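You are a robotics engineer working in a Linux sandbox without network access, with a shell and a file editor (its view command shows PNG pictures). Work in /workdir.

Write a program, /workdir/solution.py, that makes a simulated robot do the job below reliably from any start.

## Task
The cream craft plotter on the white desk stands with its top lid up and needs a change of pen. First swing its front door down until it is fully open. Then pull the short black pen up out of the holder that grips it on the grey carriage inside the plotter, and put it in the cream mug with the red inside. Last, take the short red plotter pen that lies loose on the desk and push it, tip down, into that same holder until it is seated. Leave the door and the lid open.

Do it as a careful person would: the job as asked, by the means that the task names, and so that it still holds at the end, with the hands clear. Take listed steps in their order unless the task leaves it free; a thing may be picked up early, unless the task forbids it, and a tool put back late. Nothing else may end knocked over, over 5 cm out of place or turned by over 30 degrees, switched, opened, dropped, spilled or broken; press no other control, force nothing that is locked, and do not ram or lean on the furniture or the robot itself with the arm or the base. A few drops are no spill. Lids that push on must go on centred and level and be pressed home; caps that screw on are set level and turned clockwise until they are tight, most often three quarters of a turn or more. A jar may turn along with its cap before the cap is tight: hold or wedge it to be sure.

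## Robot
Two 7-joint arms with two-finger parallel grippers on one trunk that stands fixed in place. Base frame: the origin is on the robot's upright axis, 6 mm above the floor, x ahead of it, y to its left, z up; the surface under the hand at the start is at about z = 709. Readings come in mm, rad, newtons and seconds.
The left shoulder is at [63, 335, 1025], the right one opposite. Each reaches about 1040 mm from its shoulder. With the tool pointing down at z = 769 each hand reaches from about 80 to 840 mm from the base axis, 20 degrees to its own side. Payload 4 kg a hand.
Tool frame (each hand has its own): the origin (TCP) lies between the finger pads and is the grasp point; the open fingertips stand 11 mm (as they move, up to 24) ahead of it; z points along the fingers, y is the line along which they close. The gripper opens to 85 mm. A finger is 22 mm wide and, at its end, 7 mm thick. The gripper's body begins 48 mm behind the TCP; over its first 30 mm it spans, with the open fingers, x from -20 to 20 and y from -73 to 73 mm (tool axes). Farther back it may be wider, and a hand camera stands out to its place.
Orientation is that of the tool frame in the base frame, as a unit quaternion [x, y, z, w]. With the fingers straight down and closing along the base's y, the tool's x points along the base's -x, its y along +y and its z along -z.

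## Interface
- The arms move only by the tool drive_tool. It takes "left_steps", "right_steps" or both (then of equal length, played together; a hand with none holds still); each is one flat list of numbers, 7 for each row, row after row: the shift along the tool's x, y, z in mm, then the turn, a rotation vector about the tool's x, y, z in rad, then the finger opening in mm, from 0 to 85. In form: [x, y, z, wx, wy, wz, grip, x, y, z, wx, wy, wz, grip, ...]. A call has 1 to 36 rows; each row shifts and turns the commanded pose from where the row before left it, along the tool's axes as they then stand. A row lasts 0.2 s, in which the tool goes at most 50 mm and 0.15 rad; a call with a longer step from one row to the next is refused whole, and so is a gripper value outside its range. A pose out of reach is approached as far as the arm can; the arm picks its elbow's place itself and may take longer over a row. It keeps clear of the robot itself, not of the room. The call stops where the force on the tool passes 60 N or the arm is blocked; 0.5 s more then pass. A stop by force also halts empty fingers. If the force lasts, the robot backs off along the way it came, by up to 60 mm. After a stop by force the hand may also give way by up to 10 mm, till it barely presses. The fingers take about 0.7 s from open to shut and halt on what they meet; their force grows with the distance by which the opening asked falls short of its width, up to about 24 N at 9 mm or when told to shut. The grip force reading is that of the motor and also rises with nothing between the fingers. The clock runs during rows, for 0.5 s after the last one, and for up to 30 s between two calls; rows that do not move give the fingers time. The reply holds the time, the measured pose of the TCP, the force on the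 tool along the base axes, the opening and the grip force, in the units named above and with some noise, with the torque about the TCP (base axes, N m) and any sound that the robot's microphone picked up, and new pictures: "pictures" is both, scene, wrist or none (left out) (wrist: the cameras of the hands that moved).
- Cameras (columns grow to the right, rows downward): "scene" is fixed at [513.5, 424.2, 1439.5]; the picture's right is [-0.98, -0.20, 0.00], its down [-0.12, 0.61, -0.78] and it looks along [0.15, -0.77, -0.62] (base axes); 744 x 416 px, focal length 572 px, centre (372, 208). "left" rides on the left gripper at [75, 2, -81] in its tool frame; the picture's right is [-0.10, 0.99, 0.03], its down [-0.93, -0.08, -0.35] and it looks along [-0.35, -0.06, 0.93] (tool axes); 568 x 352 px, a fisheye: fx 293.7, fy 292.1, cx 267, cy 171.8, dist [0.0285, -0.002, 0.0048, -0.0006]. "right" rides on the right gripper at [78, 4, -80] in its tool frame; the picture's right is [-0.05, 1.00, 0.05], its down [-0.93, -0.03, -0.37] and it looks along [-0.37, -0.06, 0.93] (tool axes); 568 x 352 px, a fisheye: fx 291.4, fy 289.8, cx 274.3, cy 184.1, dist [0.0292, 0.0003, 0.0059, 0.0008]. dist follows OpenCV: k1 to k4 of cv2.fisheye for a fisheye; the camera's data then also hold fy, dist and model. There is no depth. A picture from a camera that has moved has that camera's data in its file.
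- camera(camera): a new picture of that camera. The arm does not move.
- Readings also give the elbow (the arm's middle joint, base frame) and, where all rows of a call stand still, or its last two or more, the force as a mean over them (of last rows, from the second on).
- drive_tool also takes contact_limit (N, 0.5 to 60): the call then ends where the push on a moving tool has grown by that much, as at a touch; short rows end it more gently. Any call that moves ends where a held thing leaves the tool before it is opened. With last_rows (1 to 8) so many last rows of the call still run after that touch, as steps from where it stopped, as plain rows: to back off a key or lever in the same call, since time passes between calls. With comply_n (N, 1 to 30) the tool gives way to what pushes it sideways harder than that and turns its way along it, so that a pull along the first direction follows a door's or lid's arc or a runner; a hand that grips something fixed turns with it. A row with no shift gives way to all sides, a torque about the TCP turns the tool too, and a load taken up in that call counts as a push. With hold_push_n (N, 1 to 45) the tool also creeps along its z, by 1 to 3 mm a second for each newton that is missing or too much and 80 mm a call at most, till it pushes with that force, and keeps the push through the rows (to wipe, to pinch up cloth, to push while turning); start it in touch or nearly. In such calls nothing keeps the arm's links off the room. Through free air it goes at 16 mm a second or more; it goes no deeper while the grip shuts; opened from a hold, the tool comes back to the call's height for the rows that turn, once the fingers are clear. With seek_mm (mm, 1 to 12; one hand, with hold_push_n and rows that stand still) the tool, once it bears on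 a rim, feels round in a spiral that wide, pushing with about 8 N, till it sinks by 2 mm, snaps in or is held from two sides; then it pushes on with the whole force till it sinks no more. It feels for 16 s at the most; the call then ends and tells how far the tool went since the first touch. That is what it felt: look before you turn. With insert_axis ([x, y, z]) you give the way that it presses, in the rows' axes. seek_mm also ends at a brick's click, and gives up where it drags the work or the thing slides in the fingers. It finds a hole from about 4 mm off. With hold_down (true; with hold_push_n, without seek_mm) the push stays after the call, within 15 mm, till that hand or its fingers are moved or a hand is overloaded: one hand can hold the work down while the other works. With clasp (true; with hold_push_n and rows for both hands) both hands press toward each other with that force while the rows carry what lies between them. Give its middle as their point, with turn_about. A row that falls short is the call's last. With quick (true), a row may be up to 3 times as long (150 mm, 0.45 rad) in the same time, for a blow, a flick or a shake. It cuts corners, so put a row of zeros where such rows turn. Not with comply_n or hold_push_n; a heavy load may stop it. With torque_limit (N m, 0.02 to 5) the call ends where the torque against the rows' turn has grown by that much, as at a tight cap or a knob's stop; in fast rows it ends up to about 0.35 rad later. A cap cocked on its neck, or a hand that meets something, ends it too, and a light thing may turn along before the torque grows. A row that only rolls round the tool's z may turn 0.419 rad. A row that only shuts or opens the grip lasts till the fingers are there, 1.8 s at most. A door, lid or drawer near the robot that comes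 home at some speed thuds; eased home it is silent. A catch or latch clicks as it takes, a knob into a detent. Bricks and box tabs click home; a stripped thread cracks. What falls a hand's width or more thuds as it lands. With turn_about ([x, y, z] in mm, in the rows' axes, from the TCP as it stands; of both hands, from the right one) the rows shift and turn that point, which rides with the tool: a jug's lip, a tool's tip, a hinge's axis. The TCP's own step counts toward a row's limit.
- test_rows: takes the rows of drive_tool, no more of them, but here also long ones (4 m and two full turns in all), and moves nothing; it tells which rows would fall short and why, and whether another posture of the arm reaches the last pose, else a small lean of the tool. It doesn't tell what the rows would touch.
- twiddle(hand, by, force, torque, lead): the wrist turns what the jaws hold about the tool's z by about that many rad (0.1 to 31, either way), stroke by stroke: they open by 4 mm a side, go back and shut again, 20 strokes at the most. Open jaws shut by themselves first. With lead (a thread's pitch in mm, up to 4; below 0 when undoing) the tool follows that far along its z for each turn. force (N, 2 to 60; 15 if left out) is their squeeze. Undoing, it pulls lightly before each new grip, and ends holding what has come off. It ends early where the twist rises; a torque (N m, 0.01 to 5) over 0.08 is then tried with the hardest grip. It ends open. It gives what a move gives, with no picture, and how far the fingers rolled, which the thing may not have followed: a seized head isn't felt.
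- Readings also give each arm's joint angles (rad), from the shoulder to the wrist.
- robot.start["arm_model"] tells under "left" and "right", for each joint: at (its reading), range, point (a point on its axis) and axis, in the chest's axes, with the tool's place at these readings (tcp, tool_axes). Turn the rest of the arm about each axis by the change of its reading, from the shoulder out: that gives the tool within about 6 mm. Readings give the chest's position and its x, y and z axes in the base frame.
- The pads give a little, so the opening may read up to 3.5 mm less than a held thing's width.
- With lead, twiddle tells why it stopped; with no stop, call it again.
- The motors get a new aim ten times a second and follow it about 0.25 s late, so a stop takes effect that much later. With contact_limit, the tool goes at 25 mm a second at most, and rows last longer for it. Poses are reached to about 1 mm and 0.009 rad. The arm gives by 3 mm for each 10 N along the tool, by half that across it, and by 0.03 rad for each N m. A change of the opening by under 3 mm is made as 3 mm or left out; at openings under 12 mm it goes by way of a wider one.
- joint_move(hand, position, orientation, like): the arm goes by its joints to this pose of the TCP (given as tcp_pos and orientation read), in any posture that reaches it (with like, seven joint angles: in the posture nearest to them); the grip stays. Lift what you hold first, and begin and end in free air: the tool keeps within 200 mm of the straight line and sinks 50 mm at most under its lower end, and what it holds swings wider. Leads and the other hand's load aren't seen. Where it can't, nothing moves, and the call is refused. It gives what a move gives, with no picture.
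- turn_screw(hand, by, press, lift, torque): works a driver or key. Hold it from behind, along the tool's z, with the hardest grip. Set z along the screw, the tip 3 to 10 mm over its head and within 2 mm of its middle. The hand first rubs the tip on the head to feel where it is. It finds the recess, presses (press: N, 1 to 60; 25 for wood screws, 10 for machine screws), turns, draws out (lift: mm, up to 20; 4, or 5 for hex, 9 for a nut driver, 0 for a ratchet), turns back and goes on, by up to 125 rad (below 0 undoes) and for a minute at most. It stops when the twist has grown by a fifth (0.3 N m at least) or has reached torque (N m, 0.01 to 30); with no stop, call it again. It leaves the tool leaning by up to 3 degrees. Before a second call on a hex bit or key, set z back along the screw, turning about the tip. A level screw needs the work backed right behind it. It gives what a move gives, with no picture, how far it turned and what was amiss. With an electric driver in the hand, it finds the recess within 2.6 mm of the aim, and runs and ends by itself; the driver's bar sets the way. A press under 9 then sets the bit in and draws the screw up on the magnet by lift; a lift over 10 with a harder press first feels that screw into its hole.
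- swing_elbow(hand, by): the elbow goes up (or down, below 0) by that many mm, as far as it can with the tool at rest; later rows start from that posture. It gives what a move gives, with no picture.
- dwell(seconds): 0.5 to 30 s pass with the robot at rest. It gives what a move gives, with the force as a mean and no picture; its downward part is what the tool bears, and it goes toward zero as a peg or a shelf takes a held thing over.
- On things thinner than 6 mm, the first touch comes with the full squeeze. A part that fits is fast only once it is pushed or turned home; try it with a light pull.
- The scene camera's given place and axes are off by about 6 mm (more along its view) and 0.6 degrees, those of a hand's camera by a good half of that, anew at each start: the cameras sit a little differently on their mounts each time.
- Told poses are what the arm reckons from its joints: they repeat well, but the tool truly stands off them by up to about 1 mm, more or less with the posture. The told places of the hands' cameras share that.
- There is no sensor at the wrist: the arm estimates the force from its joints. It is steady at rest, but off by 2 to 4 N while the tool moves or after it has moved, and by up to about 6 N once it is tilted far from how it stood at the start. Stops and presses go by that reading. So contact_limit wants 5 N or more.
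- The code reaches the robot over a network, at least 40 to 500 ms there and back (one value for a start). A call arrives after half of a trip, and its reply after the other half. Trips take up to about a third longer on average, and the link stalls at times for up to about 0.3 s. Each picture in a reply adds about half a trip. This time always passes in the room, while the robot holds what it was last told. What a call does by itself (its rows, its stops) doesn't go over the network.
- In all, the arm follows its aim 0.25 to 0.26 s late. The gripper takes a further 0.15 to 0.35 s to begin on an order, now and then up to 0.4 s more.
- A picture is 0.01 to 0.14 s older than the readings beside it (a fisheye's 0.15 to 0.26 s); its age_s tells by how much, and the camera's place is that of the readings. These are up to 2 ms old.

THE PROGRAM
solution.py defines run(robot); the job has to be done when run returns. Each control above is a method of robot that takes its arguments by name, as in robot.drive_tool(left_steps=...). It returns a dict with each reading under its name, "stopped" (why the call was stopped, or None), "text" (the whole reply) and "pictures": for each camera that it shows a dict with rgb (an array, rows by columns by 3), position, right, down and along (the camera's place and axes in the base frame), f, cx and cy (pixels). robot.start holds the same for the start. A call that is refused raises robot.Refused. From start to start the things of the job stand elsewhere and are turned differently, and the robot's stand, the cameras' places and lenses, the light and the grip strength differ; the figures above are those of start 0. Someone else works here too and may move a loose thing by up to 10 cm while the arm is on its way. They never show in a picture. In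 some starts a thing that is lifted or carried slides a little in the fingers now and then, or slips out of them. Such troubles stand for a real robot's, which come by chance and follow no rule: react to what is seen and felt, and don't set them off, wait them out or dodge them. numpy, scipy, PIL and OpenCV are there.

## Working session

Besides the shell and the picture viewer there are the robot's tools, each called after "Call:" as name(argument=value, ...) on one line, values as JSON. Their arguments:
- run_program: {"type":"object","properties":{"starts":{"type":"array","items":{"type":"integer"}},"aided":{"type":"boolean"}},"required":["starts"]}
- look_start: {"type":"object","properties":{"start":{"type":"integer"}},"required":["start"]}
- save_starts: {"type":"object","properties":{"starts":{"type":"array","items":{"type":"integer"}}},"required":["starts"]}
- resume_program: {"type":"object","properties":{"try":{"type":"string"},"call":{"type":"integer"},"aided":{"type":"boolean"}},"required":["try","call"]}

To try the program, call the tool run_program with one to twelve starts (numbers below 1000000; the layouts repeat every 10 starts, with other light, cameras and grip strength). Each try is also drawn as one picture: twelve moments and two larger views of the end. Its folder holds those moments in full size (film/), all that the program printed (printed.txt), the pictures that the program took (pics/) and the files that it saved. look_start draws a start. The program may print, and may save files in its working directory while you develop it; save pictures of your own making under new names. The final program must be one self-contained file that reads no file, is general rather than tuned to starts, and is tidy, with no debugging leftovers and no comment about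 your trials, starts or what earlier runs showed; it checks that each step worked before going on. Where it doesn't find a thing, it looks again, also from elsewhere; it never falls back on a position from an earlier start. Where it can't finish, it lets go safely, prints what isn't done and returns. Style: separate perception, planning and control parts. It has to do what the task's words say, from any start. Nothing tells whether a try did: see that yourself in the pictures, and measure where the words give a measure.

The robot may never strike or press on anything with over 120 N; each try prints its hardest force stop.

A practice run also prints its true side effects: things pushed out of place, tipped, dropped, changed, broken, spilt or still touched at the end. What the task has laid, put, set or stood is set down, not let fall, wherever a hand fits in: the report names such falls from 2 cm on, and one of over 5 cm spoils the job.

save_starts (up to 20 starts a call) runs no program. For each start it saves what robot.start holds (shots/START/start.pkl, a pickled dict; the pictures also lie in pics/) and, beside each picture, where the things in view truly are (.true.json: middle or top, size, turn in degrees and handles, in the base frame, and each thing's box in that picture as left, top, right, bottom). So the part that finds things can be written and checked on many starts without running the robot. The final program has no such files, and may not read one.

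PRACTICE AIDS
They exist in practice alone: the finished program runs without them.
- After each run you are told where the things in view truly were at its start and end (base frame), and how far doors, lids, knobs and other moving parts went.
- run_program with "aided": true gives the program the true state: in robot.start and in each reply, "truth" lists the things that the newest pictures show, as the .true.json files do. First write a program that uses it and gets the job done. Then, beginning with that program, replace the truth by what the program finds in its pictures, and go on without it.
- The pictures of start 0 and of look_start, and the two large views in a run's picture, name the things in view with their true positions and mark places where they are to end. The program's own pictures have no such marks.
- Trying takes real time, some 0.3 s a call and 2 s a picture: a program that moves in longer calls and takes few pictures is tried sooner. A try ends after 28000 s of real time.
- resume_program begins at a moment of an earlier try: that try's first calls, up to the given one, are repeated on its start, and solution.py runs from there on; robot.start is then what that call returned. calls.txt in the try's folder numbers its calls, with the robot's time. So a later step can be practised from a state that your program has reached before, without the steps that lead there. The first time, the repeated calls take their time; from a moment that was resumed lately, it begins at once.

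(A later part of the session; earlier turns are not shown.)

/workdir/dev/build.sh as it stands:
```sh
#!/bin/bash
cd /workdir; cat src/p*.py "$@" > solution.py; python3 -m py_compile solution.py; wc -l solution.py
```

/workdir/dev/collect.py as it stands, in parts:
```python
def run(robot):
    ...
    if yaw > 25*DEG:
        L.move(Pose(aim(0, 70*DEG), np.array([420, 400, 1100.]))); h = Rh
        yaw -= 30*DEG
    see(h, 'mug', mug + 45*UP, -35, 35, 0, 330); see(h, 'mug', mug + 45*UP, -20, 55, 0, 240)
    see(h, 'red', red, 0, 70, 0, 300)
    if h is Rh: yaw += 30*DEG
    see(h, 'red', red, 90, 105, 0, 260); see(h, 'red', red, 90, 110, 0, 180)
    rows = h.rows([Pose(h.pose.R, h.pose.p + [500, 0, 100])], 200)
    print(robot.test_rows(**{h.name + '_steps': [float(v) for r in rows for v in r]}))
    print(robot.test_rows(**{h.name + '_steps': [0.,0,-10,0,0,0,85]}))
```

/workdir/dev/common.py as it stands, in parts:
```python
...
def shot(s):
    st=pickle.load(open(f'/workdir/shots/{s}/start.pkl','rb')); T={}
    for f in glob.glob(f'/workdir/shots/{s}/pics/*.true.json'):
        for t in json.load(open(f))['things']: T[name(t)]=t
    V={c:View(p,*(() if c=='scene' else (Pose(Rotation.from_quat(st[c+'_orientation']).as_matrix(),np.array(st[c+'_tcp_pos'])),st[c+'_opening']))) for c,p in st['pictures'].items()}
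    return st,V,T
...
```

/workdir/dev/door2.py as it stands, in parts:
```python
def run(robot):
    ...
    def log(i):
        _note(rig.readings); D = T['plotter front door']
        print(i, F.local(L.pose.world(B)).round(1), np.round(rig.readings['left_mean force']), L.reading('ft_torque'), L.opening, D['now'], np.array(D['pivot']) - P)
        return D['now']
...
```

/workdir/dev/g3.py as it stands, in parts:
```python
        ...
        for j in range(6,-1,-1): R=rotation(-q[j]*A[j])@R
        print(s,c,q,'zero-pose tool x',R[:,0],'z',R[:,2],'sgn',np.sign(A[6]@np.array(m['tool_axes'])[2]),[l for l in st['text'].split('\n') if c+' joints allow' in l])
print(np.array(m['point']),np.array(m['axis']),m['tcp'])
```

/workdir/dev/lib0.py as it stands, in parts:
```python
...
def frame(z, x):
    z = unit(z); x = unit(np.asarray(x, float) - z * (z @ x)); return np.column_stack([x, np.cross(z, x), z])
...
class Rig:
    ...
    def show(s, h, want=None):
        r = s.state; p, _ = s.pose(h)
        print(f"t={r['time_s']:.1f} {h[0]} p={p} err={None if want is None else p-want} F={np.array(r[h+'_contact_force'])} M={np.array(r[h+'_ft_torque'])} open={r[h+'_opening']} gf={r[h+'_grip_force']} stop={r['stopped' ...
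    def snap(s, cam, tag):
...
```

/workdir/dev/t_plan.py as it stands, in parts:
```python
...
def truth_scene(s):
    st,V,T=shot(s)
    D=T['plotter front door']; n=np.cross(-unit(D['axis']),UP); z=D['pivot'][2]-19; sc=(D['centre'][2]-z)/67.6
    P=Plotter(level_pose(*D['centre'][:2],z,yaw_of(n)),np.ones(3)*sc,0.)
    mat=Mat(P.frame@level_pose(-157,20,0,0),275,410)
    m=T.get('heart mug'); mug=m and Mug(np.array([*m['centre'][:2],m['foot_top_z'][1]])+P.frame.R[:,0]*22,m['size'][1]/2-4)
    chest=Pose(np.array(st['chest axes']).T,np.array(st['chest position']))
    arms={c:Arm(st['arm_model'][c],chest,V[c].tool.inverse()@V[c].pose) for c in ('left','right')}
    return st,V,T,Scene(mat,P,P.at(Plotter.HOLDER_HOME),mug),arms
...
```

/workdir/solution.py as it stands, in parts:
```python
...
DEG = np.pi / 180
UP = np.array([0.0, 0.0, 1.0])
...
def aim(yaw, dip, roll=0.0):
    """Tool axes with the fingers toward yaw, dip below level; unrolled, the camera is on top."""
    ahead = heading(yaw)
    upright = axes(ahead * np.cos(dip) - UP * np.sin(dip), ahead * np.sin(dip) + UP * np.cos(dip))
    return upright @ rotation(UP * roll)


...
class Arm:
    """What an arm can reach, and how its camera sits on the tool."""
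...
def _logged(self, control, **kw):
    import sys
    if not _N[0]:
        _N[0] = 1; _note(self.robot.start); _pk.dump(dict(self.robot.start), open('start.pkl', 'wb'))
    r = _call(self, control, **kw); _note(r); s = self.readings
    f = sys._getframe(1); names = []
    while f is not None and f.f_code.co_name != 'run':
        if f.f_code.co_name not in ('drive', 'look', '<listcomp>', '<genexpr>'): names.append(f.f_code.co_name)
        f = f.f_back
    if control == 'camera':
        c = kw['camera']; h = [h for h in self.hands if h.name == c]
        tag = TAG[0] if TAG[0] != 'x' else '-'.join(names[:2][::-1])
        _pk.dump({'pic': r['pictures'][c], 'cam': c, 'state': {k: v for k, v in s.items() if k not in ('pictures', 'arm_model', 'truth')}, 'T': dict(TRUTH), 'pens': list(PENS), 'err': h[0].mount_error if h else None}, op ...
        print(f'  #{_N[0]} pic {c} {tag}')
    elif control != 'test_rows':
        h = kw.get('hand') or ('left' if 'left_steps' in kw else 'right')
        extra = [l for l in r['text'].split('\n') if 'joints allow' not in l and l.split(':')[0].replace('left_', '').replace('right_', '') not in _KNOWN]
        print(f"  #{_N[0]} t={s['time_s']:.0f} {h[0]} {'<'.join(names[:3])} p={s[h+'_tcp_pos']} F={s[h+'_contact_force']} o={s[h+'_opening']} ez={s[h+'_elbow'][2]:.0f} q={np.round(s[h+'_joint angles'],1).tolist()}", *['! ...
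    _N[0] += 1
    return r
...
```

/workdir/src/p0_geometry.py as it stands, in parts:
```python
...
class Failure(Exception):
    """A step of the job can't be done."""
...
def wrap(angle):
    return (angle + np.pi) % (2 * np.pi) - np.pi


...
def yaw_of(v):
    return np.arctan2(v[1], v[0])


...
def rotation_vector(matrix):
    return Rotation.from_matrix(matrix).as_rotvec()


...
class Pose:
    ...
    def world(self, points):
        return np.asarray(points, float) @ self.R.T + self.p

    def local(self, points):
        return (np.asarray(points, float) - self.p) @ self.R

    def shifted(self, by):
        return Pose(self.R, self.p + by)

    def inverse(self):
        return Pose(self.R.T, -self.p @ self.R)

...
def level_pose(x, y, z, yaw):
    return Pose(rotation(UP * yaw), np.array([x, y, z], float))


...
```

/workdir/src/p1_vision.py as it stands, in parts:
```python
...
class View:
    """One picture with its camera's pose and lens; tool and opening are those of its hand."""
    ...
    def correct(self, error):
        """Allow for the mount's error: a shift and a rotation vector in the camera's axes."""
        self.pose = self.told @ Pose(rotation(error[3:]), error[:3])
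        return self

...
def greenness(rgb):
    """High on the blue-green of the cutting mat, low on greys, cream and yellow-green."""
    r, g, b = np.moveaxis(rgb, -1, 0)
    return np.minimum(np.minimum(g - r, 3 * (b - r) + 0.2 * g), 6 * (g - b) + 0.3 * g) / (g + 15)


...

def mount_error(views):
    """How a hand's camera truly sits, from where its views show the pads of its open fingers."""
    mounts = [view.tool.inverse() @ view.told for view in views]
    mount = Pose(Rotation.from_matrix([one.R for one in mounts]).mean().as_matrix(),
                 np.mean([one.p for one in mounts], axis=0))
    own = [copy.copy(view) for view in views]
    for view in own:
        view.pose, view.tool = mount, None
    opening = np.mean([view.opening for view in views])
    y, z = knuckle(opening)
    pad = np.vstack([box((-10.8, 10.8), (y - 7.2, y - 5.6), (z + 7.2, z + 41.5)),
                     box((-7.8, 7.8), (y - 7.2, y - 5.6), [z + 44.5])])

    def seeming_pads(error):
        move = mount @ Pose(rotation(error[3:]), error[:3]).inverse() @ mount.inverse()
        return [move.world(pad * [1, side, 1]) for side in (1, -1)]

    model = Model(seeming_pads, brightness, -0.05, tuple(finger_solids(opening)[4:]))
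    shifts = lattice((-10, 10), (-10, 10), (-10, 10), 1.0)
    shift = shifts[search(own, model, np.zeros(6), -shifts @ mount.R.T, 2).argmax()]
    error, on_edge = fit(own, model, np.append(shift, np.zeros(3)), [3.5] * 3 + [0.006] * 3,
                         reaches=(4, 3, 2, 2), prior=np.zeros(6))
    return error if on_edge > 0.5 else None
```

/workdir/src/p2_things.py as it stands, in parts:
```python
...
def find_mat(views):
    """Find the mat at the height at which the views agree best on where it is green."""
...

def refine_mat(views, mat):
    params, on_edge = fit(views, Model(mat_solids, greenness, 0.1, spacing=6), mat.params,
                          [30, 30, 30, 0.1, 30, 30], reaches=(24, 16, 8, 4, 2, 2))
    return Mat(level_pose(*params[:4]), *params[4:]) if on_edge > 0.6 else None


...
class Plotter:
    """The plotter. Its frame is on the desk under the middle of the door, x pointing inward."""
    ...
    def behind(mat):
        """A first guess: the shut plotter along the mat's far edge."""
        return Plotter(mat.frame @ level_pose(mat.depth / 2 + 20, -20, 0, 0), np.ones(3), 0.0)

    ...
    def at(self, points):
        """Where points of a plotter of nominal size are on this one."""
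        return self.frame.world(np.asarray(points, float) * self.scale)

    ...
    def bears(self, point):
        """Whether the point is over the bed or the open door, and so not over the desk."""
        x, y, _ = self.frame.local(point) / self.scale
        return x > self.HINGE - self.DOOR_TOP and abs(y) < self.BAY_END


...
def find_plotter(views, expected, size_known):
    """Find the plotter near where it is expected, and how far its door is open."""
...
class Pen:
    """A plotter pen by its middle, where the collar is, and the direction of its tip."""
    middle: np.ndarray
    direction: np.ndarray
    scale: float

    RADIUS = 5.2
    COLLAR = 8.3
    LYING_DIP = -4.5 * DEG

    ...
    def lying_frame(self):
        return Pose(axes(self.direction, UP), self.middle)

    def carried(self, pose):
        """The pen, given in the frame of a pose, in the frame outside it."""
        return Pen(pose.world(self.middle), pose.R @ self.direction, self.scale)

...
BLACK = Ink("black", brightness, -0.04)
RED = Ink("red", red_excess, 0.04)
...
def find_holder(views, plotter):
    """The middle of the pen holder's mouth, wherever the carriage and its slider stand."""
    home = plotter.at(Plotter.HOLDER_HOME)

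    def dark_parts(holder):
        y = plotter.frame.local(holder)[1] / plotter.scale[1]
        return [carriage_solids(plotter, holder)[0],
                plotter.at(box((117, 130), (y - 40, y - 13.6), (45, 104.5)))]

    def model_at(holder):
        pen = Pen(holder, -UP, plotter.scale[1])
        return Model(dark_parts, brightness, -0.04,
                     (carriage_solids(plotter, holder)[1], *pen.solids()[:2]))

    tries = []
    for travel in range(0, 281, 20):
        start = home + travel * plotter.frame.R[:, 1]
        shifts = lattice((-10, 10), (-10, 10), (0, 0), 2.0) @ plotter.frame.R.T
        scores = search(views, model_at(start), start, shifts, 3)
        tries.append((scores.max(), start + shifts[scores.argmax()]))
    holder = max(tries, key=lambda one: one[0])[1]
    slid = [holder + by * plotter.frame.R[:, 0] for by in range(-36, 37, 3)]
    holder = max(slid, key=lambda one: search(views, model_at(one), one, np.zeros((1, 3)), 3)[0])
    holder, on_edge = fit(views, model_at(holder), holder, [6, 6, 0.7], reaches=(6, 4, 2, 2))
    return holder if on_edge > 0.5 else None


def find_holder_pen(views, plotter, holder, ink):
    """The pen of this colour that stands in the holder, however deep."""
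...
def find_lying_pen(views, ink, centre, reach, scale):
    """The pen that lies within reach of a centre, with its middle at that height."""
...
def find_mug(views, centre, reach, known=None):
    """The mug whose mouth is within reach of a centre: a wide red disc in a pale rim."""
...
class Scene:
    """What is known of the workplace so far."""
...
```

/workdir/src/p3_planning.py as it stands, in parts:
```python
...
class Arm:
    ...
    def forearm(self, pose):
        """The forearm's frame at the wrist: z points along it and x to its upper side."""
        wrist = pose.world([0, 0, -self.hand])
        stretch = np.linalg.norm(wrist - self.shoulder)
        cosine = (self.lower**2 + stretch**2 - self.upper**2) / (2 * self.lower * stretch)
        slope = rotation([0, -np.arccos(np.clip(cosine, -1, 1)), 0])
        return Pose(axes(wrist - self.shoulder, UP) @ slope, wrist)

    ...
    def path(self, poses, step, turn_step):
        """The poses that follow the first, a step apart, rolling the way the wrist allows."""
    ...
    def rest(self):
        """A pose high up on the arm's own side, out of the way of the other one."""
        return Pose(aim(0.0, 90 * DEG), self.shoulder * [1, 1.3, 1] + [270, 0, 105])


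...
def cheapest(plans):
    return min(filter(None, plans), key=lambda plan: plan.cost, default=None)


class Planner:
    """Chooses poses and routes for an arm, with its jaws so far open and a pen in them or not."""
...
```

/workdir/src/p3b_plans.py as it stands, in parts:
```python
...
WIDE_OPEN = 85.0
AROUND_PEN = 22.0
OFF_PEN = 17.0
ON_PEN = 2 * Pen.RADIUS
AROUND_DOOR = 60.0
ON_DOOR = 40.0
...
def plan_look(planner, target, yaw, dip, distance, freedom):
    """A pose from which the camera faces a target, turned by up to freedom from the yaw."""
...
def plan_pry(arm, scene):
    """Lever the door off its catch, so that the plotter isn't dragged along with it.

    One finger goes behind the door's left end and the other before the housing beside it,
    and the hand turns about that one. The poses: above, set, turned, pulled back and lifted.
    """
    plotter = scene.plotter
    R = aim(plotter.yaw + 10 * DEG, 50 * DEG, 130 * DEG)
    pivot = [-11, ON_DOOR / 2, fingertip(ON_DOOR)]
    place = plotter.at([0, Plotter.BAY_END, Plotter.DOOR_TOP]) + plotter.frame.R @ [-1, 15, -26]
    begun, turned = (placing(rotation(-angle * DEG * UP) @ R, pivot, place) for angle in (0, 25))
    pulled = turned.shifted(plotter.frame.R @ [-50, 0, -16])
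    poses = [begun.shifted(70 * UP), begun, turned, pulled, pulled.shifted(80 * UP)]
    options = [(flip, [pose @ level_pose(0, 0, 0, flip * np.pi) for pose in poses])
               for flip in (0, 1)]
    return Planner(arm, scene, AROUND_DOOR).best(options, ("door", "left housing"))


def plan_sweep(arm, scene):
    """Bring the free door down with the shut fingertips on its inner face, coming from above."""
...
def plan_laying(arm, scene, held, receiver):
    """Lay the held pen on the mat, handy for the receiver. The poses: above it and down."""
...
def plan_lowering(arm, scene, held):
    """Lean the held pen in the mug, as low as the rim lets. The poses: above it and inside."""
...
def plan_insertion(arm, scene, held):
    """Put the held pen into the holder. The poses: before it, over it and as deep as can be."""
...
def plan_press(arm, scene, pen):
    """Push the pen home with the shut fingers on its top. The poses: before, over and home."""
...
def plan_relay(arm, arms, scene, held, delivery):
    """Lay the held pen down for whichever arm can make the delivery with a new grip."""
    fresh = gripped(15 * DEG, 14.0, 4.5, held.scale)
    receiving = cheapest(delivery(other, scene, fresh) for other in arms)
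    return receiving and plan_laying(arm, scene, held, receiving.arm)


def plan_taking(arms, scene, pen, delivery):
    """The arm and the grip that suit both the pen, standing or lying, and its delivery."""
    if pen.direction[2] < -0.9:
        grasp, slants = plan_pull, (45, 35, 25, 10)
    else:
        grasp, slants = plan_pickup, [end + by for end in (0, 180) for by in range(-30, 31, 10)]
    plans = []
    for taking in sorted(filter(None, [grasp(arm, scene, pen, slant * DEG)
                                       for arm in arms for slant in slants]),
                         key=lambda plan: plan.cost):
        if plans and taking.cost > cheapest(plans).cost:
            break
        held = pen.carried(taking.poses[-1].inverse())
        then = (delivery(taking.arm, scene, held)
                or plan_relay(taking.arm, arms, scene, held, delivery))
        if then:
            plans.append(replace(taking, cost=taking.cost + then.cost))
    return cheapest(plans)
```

```bash
cd /workdir && python3 - <<'E'
p='src/p3b_plans.py'; s=open(p).read()
s=s.replace('''    """The arm and the grip that suit both the pen, standing or lying, and its delivery."""
''','''    """The arm and the grip that suit the pen and its delivery; the first arm is preferred."""
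''')
s=s.replace("plans.append(replace(taking, cost=taking.cost + then.cost))","plans.append(replace(taking, cost=taking.cost + then.cost + arms.index(taking.arm)))")
open(p,'w').write(s)
E
cat > src/p4_control.py <<'E'

# ======================================================================================
# Control
# ======================================================================================

ROW_TIME = 0.2
MAX_ROWS = 36
MAX_TURN = 0.13


class Rig:
    """The robot, with its newest readings and its two hands."""

    def __init__(self, robot):
        self.robot = robot
        self.readings = dict(robot.start)
        self.hands = [Hand(self, "left"), Hand(self, "right")]

    def call(self, control, **arguments):
        try:
            reply = getattr(self.robot, control)(**arguments)
        except self.robot.Refused as refusal:
            raise Failure(f"the robot refused a move: {refusal}") from refusal
        self.readings.update(reply)
        return reply

    def look_round(self):
        """A view from each camera."""
        scene = View(self.call("camera", camera="scene")["pictures"]["scene"])
        return [scene, *(hand.look() for hand in self.hands)]


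class Hand:
    """The moves, the readings and the camera of one hand; held is its pen in the tool frame."""

    def __init__(self, rig, name):
        self.rig, self.name = rig, name
        self.grip, self.held, self.mount_error = WIDE_OPEN, None, None
        start = rig.readings
        chest = Pose(np.array(start["chest axes"]).T, np.array(start["chest position"]))
        mount = self.pose.inverse() @ View(start["pictures"][name]).pose
        self.arm = Arm(start["arm_model"][name], chest, mount)

    def reading(self, what):
        return np.array(self.rig.readings[f"{self.name}_{what}"], float)

    @property
    def pose(self):
        return Pose(Rotation.from_quat(self.reading("orientation")).as_matrix(),
                    self.reading("tcp_pos"))

    @property
    def opening(self):
        return float(self.reading("opening"))

    def look(self):
        picture = self.rig.call("camera", camera=self.name)["pictures"][self.name]
        view = View(picture, self.pose, self.opening)
        return view if self.mount_error is None else view.correct(self.mount_error)

    def rows(self, targets, step, turn_step=MAX_TURN):
        poses = [self.pose, *self.arm.path([self.pose, *targets], step, turn_step)]
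        return [[*a.local(b.p), *rotation_vector(a.R.T @ b.R)] for a, b in zip(poses, poses[1:])]

    def steps(self, rows):
        return {f"{self.name}_steps": [float(v) for row in rows for v in (*row, self.grip)]}

    def drive(self, rows, still=0, **options):
        """Play the rows and then some that stand still; tell why they were stopped, if so."""
        rows, stopped = rows + [[0] * 6] * still, None
        while rows and not stopped:
            stopped = self.rig.call("drive_tool", **self.steps(rows[:MAX_ROWS]), **options)["stopped"]
            rows = rows[MAX_ROWS:]
            if self.held and (self.opening < ON_PEN - 4 or "left the" in (stopped or "")):
                self.held = None
                raise Failure("the pen slipped out of the fingers")
        return stopped

    def can_follow(self, targets):
        rows = self.rows(targets, 80, 0.3)
        return "fall short" not in self.rig.call("test_rows", **self.steps(rows))["text"]

    def is_at(self, pose, distance, angle):
        error = self.pose.inverse() @ pose
        return np.linalg.norm(error.p) < distance and np.linalg.norm(rotation_vector(error.R)) < angle

    def move(self, *targets, speed=180.0):
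        """Go through the target poses in free air, at so many mm a second."""
        stopped = self.drive(self.rows(targets, speed * ROW_TIME), still=1)
        if not stopped and not self.is_at(targets[-1], 1.0, 0.7 * DEG):
            stopped = self.drive(self.rows(targets[-1:], speed * ROW_TIME), still=1)
        if stopped or not self.is_at(targets[-1], 3.0, 2 * DEG):
            raise Failure(f"the {self.name} hand didn't arrive: {stopped or 'out of reach'}")

    def feel(self, *targets, force, speed=20.0):
        """Go slowly through the target poses; tell whether so much force stopped the hand."""
        return bool(self.drive(self.rows(targets, speed * ROW_TIME), contact_limit=force))

    def set_jaws(self, opening):
        if opening != self.grip:
            self.grip = opening
            self.drive([], still=3)

    def grasp(self, pen):
        self.set_jaws(0.0)
        if abs(self.opening - ON_PEN * pen.scale) > 2.5:
            raise Failure("the fingers missed the pen")
        self.held = pen.carried(self.pose.inverse())

    def release(self):
        self.held = None
        self.set_jaws(OFF_PEN)

    def raise_elbow(self):
        """Bring the elbow up to where the plans take it to be."""
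        highest = self.arm.forearm(self.pose).world([0, 0, -self.arm.lower])
        sag = highest[2] - self.reading("elbow")[2]
        if sag > 40:
            self.rig.call("swing_elbow", hand=self.name, by=float(sag - 10))

    def unwind(self):
        """Roll the wrist back to the middle of its range, which turns the camera to the front."""
        twist = self.arm.roll_signs @ self.reading("joint angles")[4::2]
        count = 1 + int(abs(twist) / 0.3)
        self.drive([[0, 0, 0, 0, 0, -twist / count]] * count, still=1)

E
cat > src/p5_job.py <<'E'

# ======================================================================================
# The job
# ======================================================================================

ATTEMPTS = 6
DOOR_OPEN = 84 * DEG
SEATED_WITHIN = 2.0


class Worker:
    """Moves one hand at a time about the workplace, and finds the things in it."""

    def __init__(self, robot):
        self.rig = Rig(robot)
        self.hand, self.scene = None, None
        self.last_seen = {}

    @property
    def arms(self):
        return [hand.arm for hand in sorted(self.rig.hands, key=lambda one: one is not self.hand)]

    def travel(self, goal, hand=None):
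        hand = hand or self.hand
        if hand.is_at(goal, 1.0, 0.7 * DEG):
            return
        hand.raise_elbow()
        routes = Planner(hand.arm, self.scene, hand.opening, hand.held).routes(hand.pose, goal)
        for route in itertools.islice(routes, 8):
            if hand.can_follow(route):
                return hand.move(*route)
        raise Failure(f"there is no clear way for the {hand.name} hand")

    def use(self, arm):
        """Work with this arm from now on, with the other one out of its way."""
        if self.hand is None or self.hand.arm is not arm:
            idle, chosen = sorted(self.rig.hands, key=lambda hand: hand.arm is arm)
            self.travel(idle.arm.rest, idle)
            self.hand = chosen

    def begin(self, plan, purpose):
        """Make the plan's arm ready, and give the plan's poses."""
        if plan is None:
            raise Failure(f"no hand has room to {purpose}")
        self.use(plan.arm)
        if self.hand.mount_error is None:
            self.calibrate()
        return plan.poses

    def views_of(self, target, angles, freedom=30):
        """Look at a target from each turn against the plotter, dip and distance in reach."""
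        for turn, dip, distance in angles:
            planner = Planner(self.hand.arm, self.scene, self.hand.opening, self.hand.held)
            plan = plan_look(planner, target, self.scene.plotter.yaw + turn * DEG, dip * DEG,
                             distance, freedom * DEG)
            if plan:
                self.travel(plan.poses[0])
                yield self.hand.look()

    @staticmethod
    def first_find(finder, views, least):
        """Take more and more of the views, until the newest ones let the finder succeed."""
        taken = []
        for view in views:
            taken.append(view)
            found = finder(taken[-least:]) if len(taken) >= least else None
            if found is not None:
                return found
        return None

    def overviews(self):
        mat = self.scene.mat.frame
        yield from self.views_of(mat.world([20, 0, 0]), [(0, 62, 340)])
        yield from self.views_of(mat.world([130, -20, 45]), [
            (10, 40, 400), (-15, 20, 370), (-20, 50, 330), (15, 30, 330)])

    def calibrate(self):
        """Find out how the hand's camera sits, in views of the mat, and give those views."""
        def corrected(views):
            self.hand.mount_error = error = mount_error(views)
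            return None if error is None else [view.correct(error) for view in views]

        self.hand.set_jaws(WIDE_OPEN)
        return required(self.first_find(corrected, self.overviews(), 3), "the hand's own fingers")

    def survey(self):
        """Find the mat, the plotter behind it and the mug."""
        mat = find_mat(self.rig.look_round())
        for hand in self.rig.hands:
            hand.unwind()
        mat = mat or find_mat(self.rig.look_round())
        for turn in (0, 35, -35):
            if mat is None:
                for hand in self.rig.hands:
                    hand.move(Pose(aim(turn * DEG, 45 * DEG), hand.arm.rest.p + [100, 0, 0]))
                mat = find_mat(self.rig.look_round())
        self.scene = Scene(required(mat, "the cutting mat"), Plotter.behind(mat))
        door_end = self.scene.plotter.at([0, Plotter.BAY_END, 0])
        self.use(min(self.arms, key=lambda arm: np.linalg.norm(arm.shoulder - door_end)))
        views = self.calibrate()
        self.scene.mat = required(refine_mat(views, mat), "the cutting mat")
        self.scene.plotter = Plotter.behind(self.scene.mat)
        self.locate_plotter(views[1:])
        self.locate_mug()

    def locate_plotter(self, first_views=()):
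        """Find the plotter and its door anew; with first views from afar, its size as well."""
        expected = self.scene.plotter
        views = self.views_of(expected.at([30, 0, 80]), [
            (0, 25, 300), (-20, 35, 330), (20, 30, 330), (-10, 15, 360)])
        self.scene.plotter = required(self.first_find(
            lambda views: find_plotter(views, expected, size_known=not first_views),
            itertools.chain(first_views, views), 3 if first_views else 2), "the plotter")

    def locate_mug(self):
        known = self.scene.mug
        spots = [self.scene.mat.frame.world([x, y, 98])
                 for x, y in ((-40, -300), (-150, -420), (0, 0), (0, 300))]
        for spot in ([known.mouth] if known else []) + spots:
            turn = wrap(yaw_of(spot - self.hand.arm.shoulder) - self.scene.plotter.yaw) / DEG
            views = self.views_of(spot, [(turn - 10, 35, 330), (turn + 20, 50, 250)])
            mug = self.first_find(lambda views: find_mug(views, spot, 300), views, 2)
            if mug:
                self.scene.mug = mug
                return
        raise Failure("the mug wasn't found")

    def inspect_holder(self):
        """Find the holder, and give the pen that stands in it by its ink, if there is one."""
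        def contents(views):
            holder = find_holder(views, plotter)
            if holder is None:
                return None
            self.scene.holder = holder
            return {ink: find_holder_pen(views, plotter, holder, ink) for ink in (BLACK, RED)}

        plotter = self.scene.plotter
        target = plotter.at(Plotter.HOLDER_HOME) if self.scene.holder is None else self.scene.holder
        self.begin(first_able(self.arms, plan_reach, self.scene, target), "look at the holder")
        self.hand.set_jaws(WIDE_OPEN)
        views = self.views_of(target, [(-5, 32, 180), (-40, 22, 190), (-10, 10, 170),
                                       (-25, 35, 240), (-30, 12, 220)], freedom=24)
        return required(self.first_find(contents, views, 3), "the pen holder")

    def pen_in_view(self, view, ink, spot, reach):
        """The pen that lies within reach of a spot, on the desk or on the plotter's bed or door."""
        plotter = self.scene.plotter
        for raised in (False, True):
            level = plotter.at((Plotter.BED if raised else 0) * UP)[2] + Pen.COLLAR * plotter.scale[1]
            pen = find_lying_pen([view], ink, np.append(spot[:2], level), reach, plotter.scale[1])
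            if pen and plotter.bears(pen.middle) == raised:
                return pen
        return None

    def locate_pen(self, ink):
        """Look for a lying pen where it was last seen, and then all over the desk."""
        spots = [self.scene.mat.frame.world([x, y, 0]) for x, y in (
            (-190, -390), (0, -120), (170, -60), (30, -350), (0, 170), (-250, -520))]
        for spot in ([self.last_seen[ink]] if ink in self.last_seen else []) + spots:
            self.begin(first_able(self.arms, plan_overlook, self.scene, spot), "look for the pen")
            self.hand.set_jaws(WIDE_OPEN)
            turn = wrap(yaw_of(spot - self.hand.arm.shoulder) - self.scene.plotter.yaw) / DEG
            for view in self.views_of(spot, [(turn, 55, 290)]):
                pen = self.pen_in_view(view, ink, spot, 260)
                if pen:
                    self.last_seen[ink] = pen.middle
                    return pen
        raise Failure(f"the {ink.name} pen wasn't found")


def required(thing, name):
    if thing is None:
        raise Failure(f"{name} wasn't found")
    return thing


def first_able(arms, planning, scene, target):
    return next(filter(None, (planning(arm, scene, target) for arm in arms)), None)


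def plan_reach(arm, scene, holder):
    return plan_press(arm, replace(scene, holder=holder), Pen(holder, -UP, scene.plotter.scale[1]))


def plan_overlook(arm, scene, spot):
    if np.linalg.norm((spot - arm.shoulder)[:2]) > 900:
        return None
    return plan_look(Planner(arm, scene, WIDE_OPEN), spot, yaw_of(spot - arm.shoulder), 55 * DEG, 290, 30 * DEG)


class Job(Worker):
    """The steps of the job. Each starts with empty hands and looks how things stand."""

    def open_door(self):
        for _ in range(3):
            if self.scene.plotter.door_angle < 5 * DEG:
                self.pry_door()
            elif self.scene.plotter.door_angle < DOOR_OPEN:
                self.lower_door()
            self.hand.set_jaws(WIDE_OPEN)
            self.locate_plotter()
            if self.scene.plotter.door_angle >= DOOR_OPEN:
                return
        raise Failure("the door doesn't come down")

    def pry_door(self):
        above, begun, turned, pulled, lifted = self.begin(
            cheapest(plan_pry(arm, self.scene) for arm in self.arms), "open the door")
        self.hand.set_jaws(AROUND_DOOR)
        self.travel(above)
        if self.hand.feel(begun, force=9):
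            raise Failure("the fingers didn't get round the door")
        self.hand.set_jaws(ON_DOOR)
        self.hand.move(turned, speed=3)
        self.hand.set_jaws(AROUND_DOOR)
        self.hand.feel(pulled, force=9)
        self.hand.move(self.hand.pose.shifted(lifted.p - pulled.p), speed=80)

    def lower_door(self):
        above, *arc = self.begin(
            cheapest(plan_sweep(arm, self.scene) for arm in self.arms), "lower the door")
        self.hand.set_jaws(0.0)
        self.travel(above)
        self.hand.feel(*arc, force=12)
        self.hand.move(self.hand.pose.shifted(70 * UP), speed=80)

    def pull_out(self, pen):
        back, lifted, before, on = self.begin(
            plan_taking(self.arms, self.scene, pen, plan_lowering), "pull the pen out")
        self.hand.set_jaws(AROUND_PEN)
        self.travel(before)
        self.hand.look()
        if self.hand.feel(on, force=8, speed=25):
            raise Failure("the fingers didn't get round the pen")
        self.hand.grasp(pen)
        self.hand.move(lifted, speed=30)
        self.hand.move(back, speed=100)
        self.hand.look()

    def pick_up(self, ink, delivery):
        pen = self.locate_pen(ink)
        *above, on = self.begin(plan_taking(self.arms, self.scene, pen, delivery),
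                                f"pick up the {ink.name} pen")
        correction = level_pose(0, 0, 0, 0)
        for pose, go in zip(above, (self.travel, self.hand.move)):
            go(correction @ pose)
            seen = self.pen_in_view(self.hand.look(), ink, pen.middle, 70)
            if not seen or max(map(np.linalg.norm, (seen.middle - pen.middle, seen.tip - pen.tip))) > 15:
                raise Failure(f"the {ink.name} pen has been moved")
            correction = seen.lying_frame @ pen.lying_frame.inverse()
            self.hand.set_jaws(AROUND_PEN)
        on = correction @ on
        self.hand.feel(on.shifted(15 * UP), on.shifted(-4 * UP), force=6, speed=10)
        if self.hand.pose.p[2] > on.p[2] + 5:
            raise Failure("something is in the fingers' way")
        self.hand.move(self.hand.pose.shifted(0.5 * UP), speed=20)
        self.hand.grasp(seen)
        self.hand.look()
        self.hand.move(on.shifted(45 * UP), speed=60)
        self.hand.look()

    def lay_down(self, plan):
        above, down = self.begin(plan, "lay the pen down")
        self.travel(above)
        self.hand.feel(down.shifted(-2 * UP), force=6, speed=15)
        self.hand.move(self.hand.pose.shifted(0.5 * UP), speed=20)
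        place = self.hand.pose.world(self.hand.held.middle)
        self.hand.release()
        self.hand.move(above, speed=80)
        return place

    def bring(self, ink, delivery):
        """Get the pen into a hand that can make the delivery, if need be by way of the mat."""
        for _ in range(3):
            if not self.hand.held:
                self.pick_up(ink, delivery)
            arm, held = self.hand.arm, self.hand.held
            if delivery(arm, self.scene, held):
                return
            self.last_seen[ink] = self.lay_down(plan_relay(arm, self.arms, self.scene, held, delivery))
        raise Failure(f"no hand gets a good grip on the {ink.name} pen")

    def stow_black_pen(self):
        pen = self.inspect_holder()[BLACK]
        if pen:
            self.pull_out(pen)
        self.bring(BLACK, plan_lowering)
        for _ in range(3):
            above, inside = self.begin(plan_lowering(self.hand.arm, self.scene, self.hand.held),
                                       "reach into the mug")
            self.travel(above)
            expected = self.scene.mug
            self.scene.mug = required(find_mug([self.hand.look()], expected.mouth, 160, expected), "the mug")
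            shift = self.scene.mug.mouth - expected.mouth
            if np.linalg.norm(shift) < 8:
                self.hand.feel(above.shifted(shift), inside.shifted(shift), force=6, speed=25)
                self.hand.release()
                self.hand.move(above.shifted(shift), speed=60)
                self.hand.set_jaws(WIDE_OPEN)
                self.hand.look()
                return
        raise Failure("the mug doesn't stay in its place")

    def seat_red_pen(self):
        pen = self.inspect_holder()[RED]
        if not pen:
            self.bring(RED, plan_insertion)
            before, over, deep = plan_insertion(self.hand.arm, self.scene, self.hand.held).poses
            self.travel(before)
            self.hand.look()
            self.hand.move(over, speed=60)
            self.hand.look()
            self.hand.feel(deep, force=10, speed=15)
            self.hand.look()
            self.hand.release()
            self.hand.move(self.hand.pose.shifted(30 * UP), before, speed=60)
            pen = required(self.inspect_holder()[RED], "the red pen in the holder")
        before, over, home = self.begin(first_able(self.arms, plan_press, self.scene, pen), "press")
        self.hand.set_jaws(0.0)
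        self.travel(before)
        self.hand.move(over, speed=60)
        self.hand.feel(home.shifted(-15 * UP), force=14, speed=8)
        self.hand.move(over, before, speed=60)
        pen = required(self.inspect_holder()[RED], "the red pen in the holder")
        print("seated", pen.middle - self.scene.holder)

    def recover(self):
        """Get the hand at work empty and into free air."""
        hand = self.hand
        if hand is None:
            return
        if not hand.held:
            hand.set_jaws(max(hand.grip, AROUND_PEN))
        rise = self.scene.plotter.frame.p[2] + 170 - hand.pose.p[2]
        if rise > 0:
            hand.move(hand.pose.shifted(rise * UP), speed=60)
        if hand.held:
            self.lay_down(plan_laying(hand.arm, self.scene, hand.held, hand.arm))

    def attempt(self, step):
        """Try a step until it works; give the reason of its last failure if it never does."""
        for _ in range(ATTEMPTS):
            try:
                return step()
            except Failure as failure:
                reason = failure
                print(f"{step.__name__}: {failure}")
            self.recover()
        return reason


def run(robot):
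    job = Job(robot)
    for step in (job.survey, job.open_door, job.stow_black_pen, job.seat_red_pen):
        if job.attempt(step):
            break
    job.travel(job.hand.arm.rest)
E
cat > dev/hooks.py <<'E'


# ---- dev hooks ----
import pickle as _pk, sys as _sys, time as _time
np.set_printoptions(precision=1, suppress=True, linewidth=170)
TRUTH = {}; PENS = []; TAG = ['x']; _N = [0]; _LOG = []
def _log(*a):
    if not _LOG: _LOG.append(open('log.txt', 'w'))
    print(*a, file=_LOG[0], flush=True)
def _note(r):
    PENS[:] = [t for t in r.get('truth') or [] if t['name'] == 'plotter pen'] or PENS
    for t in r.get('truth') or []:
        TRUTH[t['name'] + (('_up' if t['tilt'] < 30 else '_flat') if t['name'] == 'plotter pen' else '')] = t
_KNOWN = ('time_s','tcp_pos','orientation','contact_force','ft_torque','opening','grip_force','joint angles','elbow','chest position','chest axes','mean force')
_call = Rig.call
def _logged(self, control, **kw):
    if not _N[0]:
        _N[0] = 1; _note(self.robot.start); _pk.dump(dict(self.robot.start), open('start.pkl', 'wb'))
    r = _call(self, control, **kw); _note(r); s = self.readings
    f = _sys._getframe(1); names = []; job = None
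    while f is not None and f.f_code.co_name != 'run':
        if f.f_code.co_name not in ('drive', 'look', '<listcomp>', '<genexpr>', 'views_of', 'first_find', 'overviews'): names.append(f.f_code.co_name)
        if isinstance(f.f_locals.get('self'), Worker): job = f.f_locals['self']
        f = f.f_back
    sc = job and job.scene
    if control == 'camera':
        c = kw['camera']; h = [h for h in self.hands if h.name == c]
        tag = TAG[0] if TAG[0] != 'x' else names[0].replace('_', '')
        held = h and h[0].held and (h[0].held.middle, h[0].held.direction, h[0].held.scale)
        _pk.dump({'pic': r['pictures'][c], 'cam': c, 'state': {k: v for k, v in s.items() if k not in ('pictures', 'arm_model', 'truth')}, 'T': dict(TRUTH), 'pens': list(PENS), 'err': h[0].mount_error if h else None, 'held': held,
                  'scene': sc and (sc.mat.params, sc.plotter.params, sc.holder, sc.mug and (sc.mug.mouth, sc.mug.radius))}, open(f'v{_N[0]:03d}_{tag}.pkl', 'wb'))
        _log(f'#{_N[0]} pic {c} {tag}')
    elif control != 'test_rows':
        h = kw.get('hand') or ('left' if 'left_steps' in kw else 'right')
        extra = [l for l in r['text'].split('\n') if 'joints allow' not in l and l.split(':')[0].replace('left_', '').replace('right_', '') not in _KNOWN]
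        p = np.array(s[h+'_tcp_pos']); p = sc.plotter.frame.local(p) if sc else p
        _log(f"#{_N[0]} t={s['time_s']:.0f} {h[0]} {'<'.join(names[:3])} p={p} F={np.round(s[h+'_contact_force']).astype(int)} o={s[h+'_opening']} ez={s[h+'_elbow'][2]:.0f} q={' '.join('%.1f' % q for q in s[h+'_joint angles'])}", *['!! ' + e for e in extra])
    elif 'every row' not in r['text']:
        _log(f'#{_N[0]} test', r['text'][:300])
    _N[0] += 1
    return r
Rig.call = _logged
_fit0 = fit; _Q = []
def fit(*a, **k):
    r = _fit0(*a, **k); _Q.append(round(r[1], 2)); return r
def _spy(name):
    g = globals(); f = g[name]
    def w(*a, **k):
        n = len(_Q); t = _time.process_time(); r = f(*a, **k)
        d = r.params if hasattr(r, 'params') else r
        if isinstance(r, Plotter): d = f'{r.frame.p} yaw {r.yaw/DEG:.1f} scale {100*r.scale} door {r.door_angle/DEG:.1f}'
        if isinstance(r, Pen): d = f'{r.middle} dir {100*r.direction} s {r.scale:.3f}'
        if isinstance(r, Plan): d = f'cost {r.cost:.1f} arm y {r.arm.shoulder[1]:.0f}'
        _log('   ', name, d, _Q[n:], '%.1fs' % (_time.process_time() - t)); return r
    g[name] = w
for _n in [n for n in list(globals()) if n.startswith('find_')] + ['refine_mat', 'mount_error', 'plan_taking']: _spy(_n)
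E
dev/build.sh dev/hooks.py
```

```text
1649 solution.py
```

Call:
run_program(starts=[1,2], aided=true)

```text
start 1: the program ran to its end; ended at 231 s after 162 calls; force stops 0; side effects: none; picture: runs/012_start1/film.png
truly, at the start (base frame, mm): plotter front door middle [802.0, 55.0, 750.0], turned to 0.0 degrees (shut 0.0, open 88.0); plotter pen middle [851.0, -74.0, 752.0], turned -94.0 degrees; heart mug middle [549.0, -197.0, 733.0], turned -5.0 degrees; plotter pen middle [416.0, -311.0, 692.0], turned -15.0 degrees; pen holder top [851.0, -74.0, 712.0], turned -94.0 degrees; grid craft mat middle [652.0, 85.0, 686.0], turned -94.0 degrees; tablet cover middle [678.0, 403.0, 695.0], turned to -0.0 degrees (shut 0.0, open 150.0); vinyl scraper card middle [883.0, 259.0, 789.0], turned -101.0 degrees; weeding pick middle [898.0, 239.0, 805.0], turned -109.0 degrees; plotter lid middle [929.0, 46.0, 870.0], turned to 92.0 degrees (shut 0.0, open 92.0); tablet middle [678.0, 403.0, 689.0], turned -99.0 degrees; lamp head middle [841.0, -257.0, 1162.0], turned to 0.0 degrees (shut -20.0, open 35.0); headphone cord middle [459.0, -342.0, 687.0]; plotter power key middle [815.0, -137.0, 811.0], slid to -0.0 (shut 0.0, open 2.0); store flyer middle [328.0, -339.0, 685.0], its own corners [[351.0, -263.0, 685.0], [251.0, -359.0, 685.0], [305.0, -416.0, 685.0], [405.0, -320.0, 685.0]], 100% lying open; birthday coupon middle [352.0, -368.0, 686.0], its own corners [[357.0, -307.0, 685.0], [295.0, -390.0, 686.0], [346.0, -429.0, 685.0], [409.0, -346.0, 685.0]], 100% lying open
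truly, at the end (base frame, mm): plotter front door middle [755.0, 59.0, 705.0], turned to 88.0 degrees (shut 0.0, open 88.0); plotter pen middle [530.0, -193.0, 698.0], turned -144.0 degrees; heart mug middle [549.0, -197.0, 733.0], turned -5.0 degrees; plotter pen middle [851.0, -74.0, 747.0], turned 88.0 degrees; pen holder top [851.0, -74.0, 704.0], turned -94.0 degrees; glasses case flap middle [367.0, -483.0, 725.0], turned to -0.0 degrees (shut 0.0, open 140.0); glasses case middle [368.0, -476.0, 705.0], turned -100.0 degrees; candle lid middle [543.0, -547.0, 761.0], turned -156.0 degrees; receipt middle [330.0, -366.0, 686.0], its own corners [[334.0, -312.0, 686.0], [282.0, -394.0, 685.0], [326.0, -421.0, 685.0], [377.0, -339.0, 685.0]], 100% lying open
truly, parts that move: plotter front door turns from 0 (shut) to 88 (open) degrees: 0 at the start, 0 to 88 on the way, 88 at the end; tablet cover turns from 0 (shut) to 150 (open) degrees: -0 at the start, -0 to -0 on the way, -0 at the end; plotter lid turns from 0 (shut) to 92 (open) degrees: 92 at the start, 92 to 92 on the way, 92 at the end; lamp head turns from -20 (shut) to 35 (open) degrees: 0 at the start, 0 to 0 on the way, 0 at the end; plotter power key slides from 0 (shut) to 2 (open) mm: -0 at the start, -0 to -0 on the way, -0 at the end; glasses case flap turns from 0 (shut) to 140 (open) degrees: -0 at the start, -0 to -0 on the way, -0 at the end; plotter heart key slides from 0 (shut) to 2 (open) mm: -0 at the start, -0 to -0 on the way, -0 at the end; plotter pen holder slides from 0 (shut) to 8 (open) mm: -0 at the start, -0 to 8.3 on the way, 8.2 at the end
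seated [-0.5 -1.  -7.4]

start 2: the program ran to its end; ended at 311 s after 195 calls; force stops 0; side effects: none; picture: runs/012_start2/film.png
truly, at the start (base frame, mm): plotter front door middle [822.0, 279.0, 797.0], turned to 0.0 degrees (shut 0.0, open 88.0); plotter pen middle [956.0, 220.0, 799.0], turned -49.0 degrees; heart mug middle [843.0, -91.0, 781.0], turned 43.0 degrees; plotter pen middle [821.0, -276.0, 736.0], turned 41.0 degrees; pen holder top [956.0, 220.0, 757.0], turned -49.0 degrees; padded floral pouch middle [332.0, 627.0, 758.0]; spiral coloring book middle [333.0, 626.0, 738.0], turned -57.0 degrees; stiff dust cover middle [571.0, 670.0, 881.0], turned -49.0 degrees; drawing pad middle [333.0, 623.0, 730.0], turned -56.0 degrees; charging cable plug middle [503.0, 623.0, 731.0], turned 41.0 degrees; tablet cover middle [469.0, 445.0, 739.0], turned to -0.0 degrees (shut 0.0, open 150.0); tablet middle [469.0, 445.0, 732.0], turned -53.0 degrees
truly, at the end (base frame, mm): plotter front door middle [784.0, 246.0, 749.0], turned to 88.0 degrees (shut 0.0, open 88.0); plotter pen middle [644.0, 173.0, 738.0], turned 164.0 degrees; heart mug middle [843.0, -91.0, 781.0], turned 43.0 degrees; plotter pen middle [821.0, -276.0, 736.0], turned 41.0 degrees; pen holder top [956.0, 220.0, 757.0], turned -49.0 degrees; stiff dust cover middle [571.0, 670.0, 881.0], turned -49.0 degrees; tablet cover middle [469.0, 445.0, 739.0], turned to -0.0 degrees (shut 0.0, open 150.0); padded floral pouch middle [332.0, 627.0, 758.0]; tablet middle [469.0, 445.0, 732.0], turned -53.0 degrees; spiral coloring book middle [333.0, 626.0, 738.0], turned -57.0 degrees; drawing pad middle [333.0, 623.0, 730.0], turned -56.0 degrees
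truly, parts that move: plotter front door turns from 0 (shut) to 88 (open) degrees: 0 at the start, 0 to 88 on the way, 88 at the end; tablet cover turns from 0 (shut) to 150 (open) degrees: -0 at the start, -0 to -0 on the way, -0 at the end; plotter power key slides from 0 (shut) to 2 (open) mm: -0 at the start, -0 to -0 on the way, -0 at the end; plotter lid turns from 0 (shut) to 92 (open) degrees: 92 at the start, 92 to 92 on the way, 92 at the end; plotter heart key slides from 0 (shut) to 2 (open) mm: -0 at the start, -0 to -0 on the way, -0 at the end; plotter pen holder slides from 0 (shut) to 9 (open) mm: -0 at the start, -0 to -0 on the way, -0 at the end; plotter slider slides from -34 (shut) to 34 (open) mm: 0 at the start, 0 to 0.1 on the way, 0.1 at the end; plotter star key slides from 0 (shut) to 2 (open) mm: -0 at the start, -0 to -0 on the way, -0 at the end
stow_black_pen: the mug wasn't found
stow_black_pen: no hand has room to pick up the black pen
stow_black_pen: the black pen has been moved
stow_black_pen: no hand has room to pick up the black pen
stow_black_pen: the black pen has been moved
stow_black_pen: no hand has room to pick up the black pen
```

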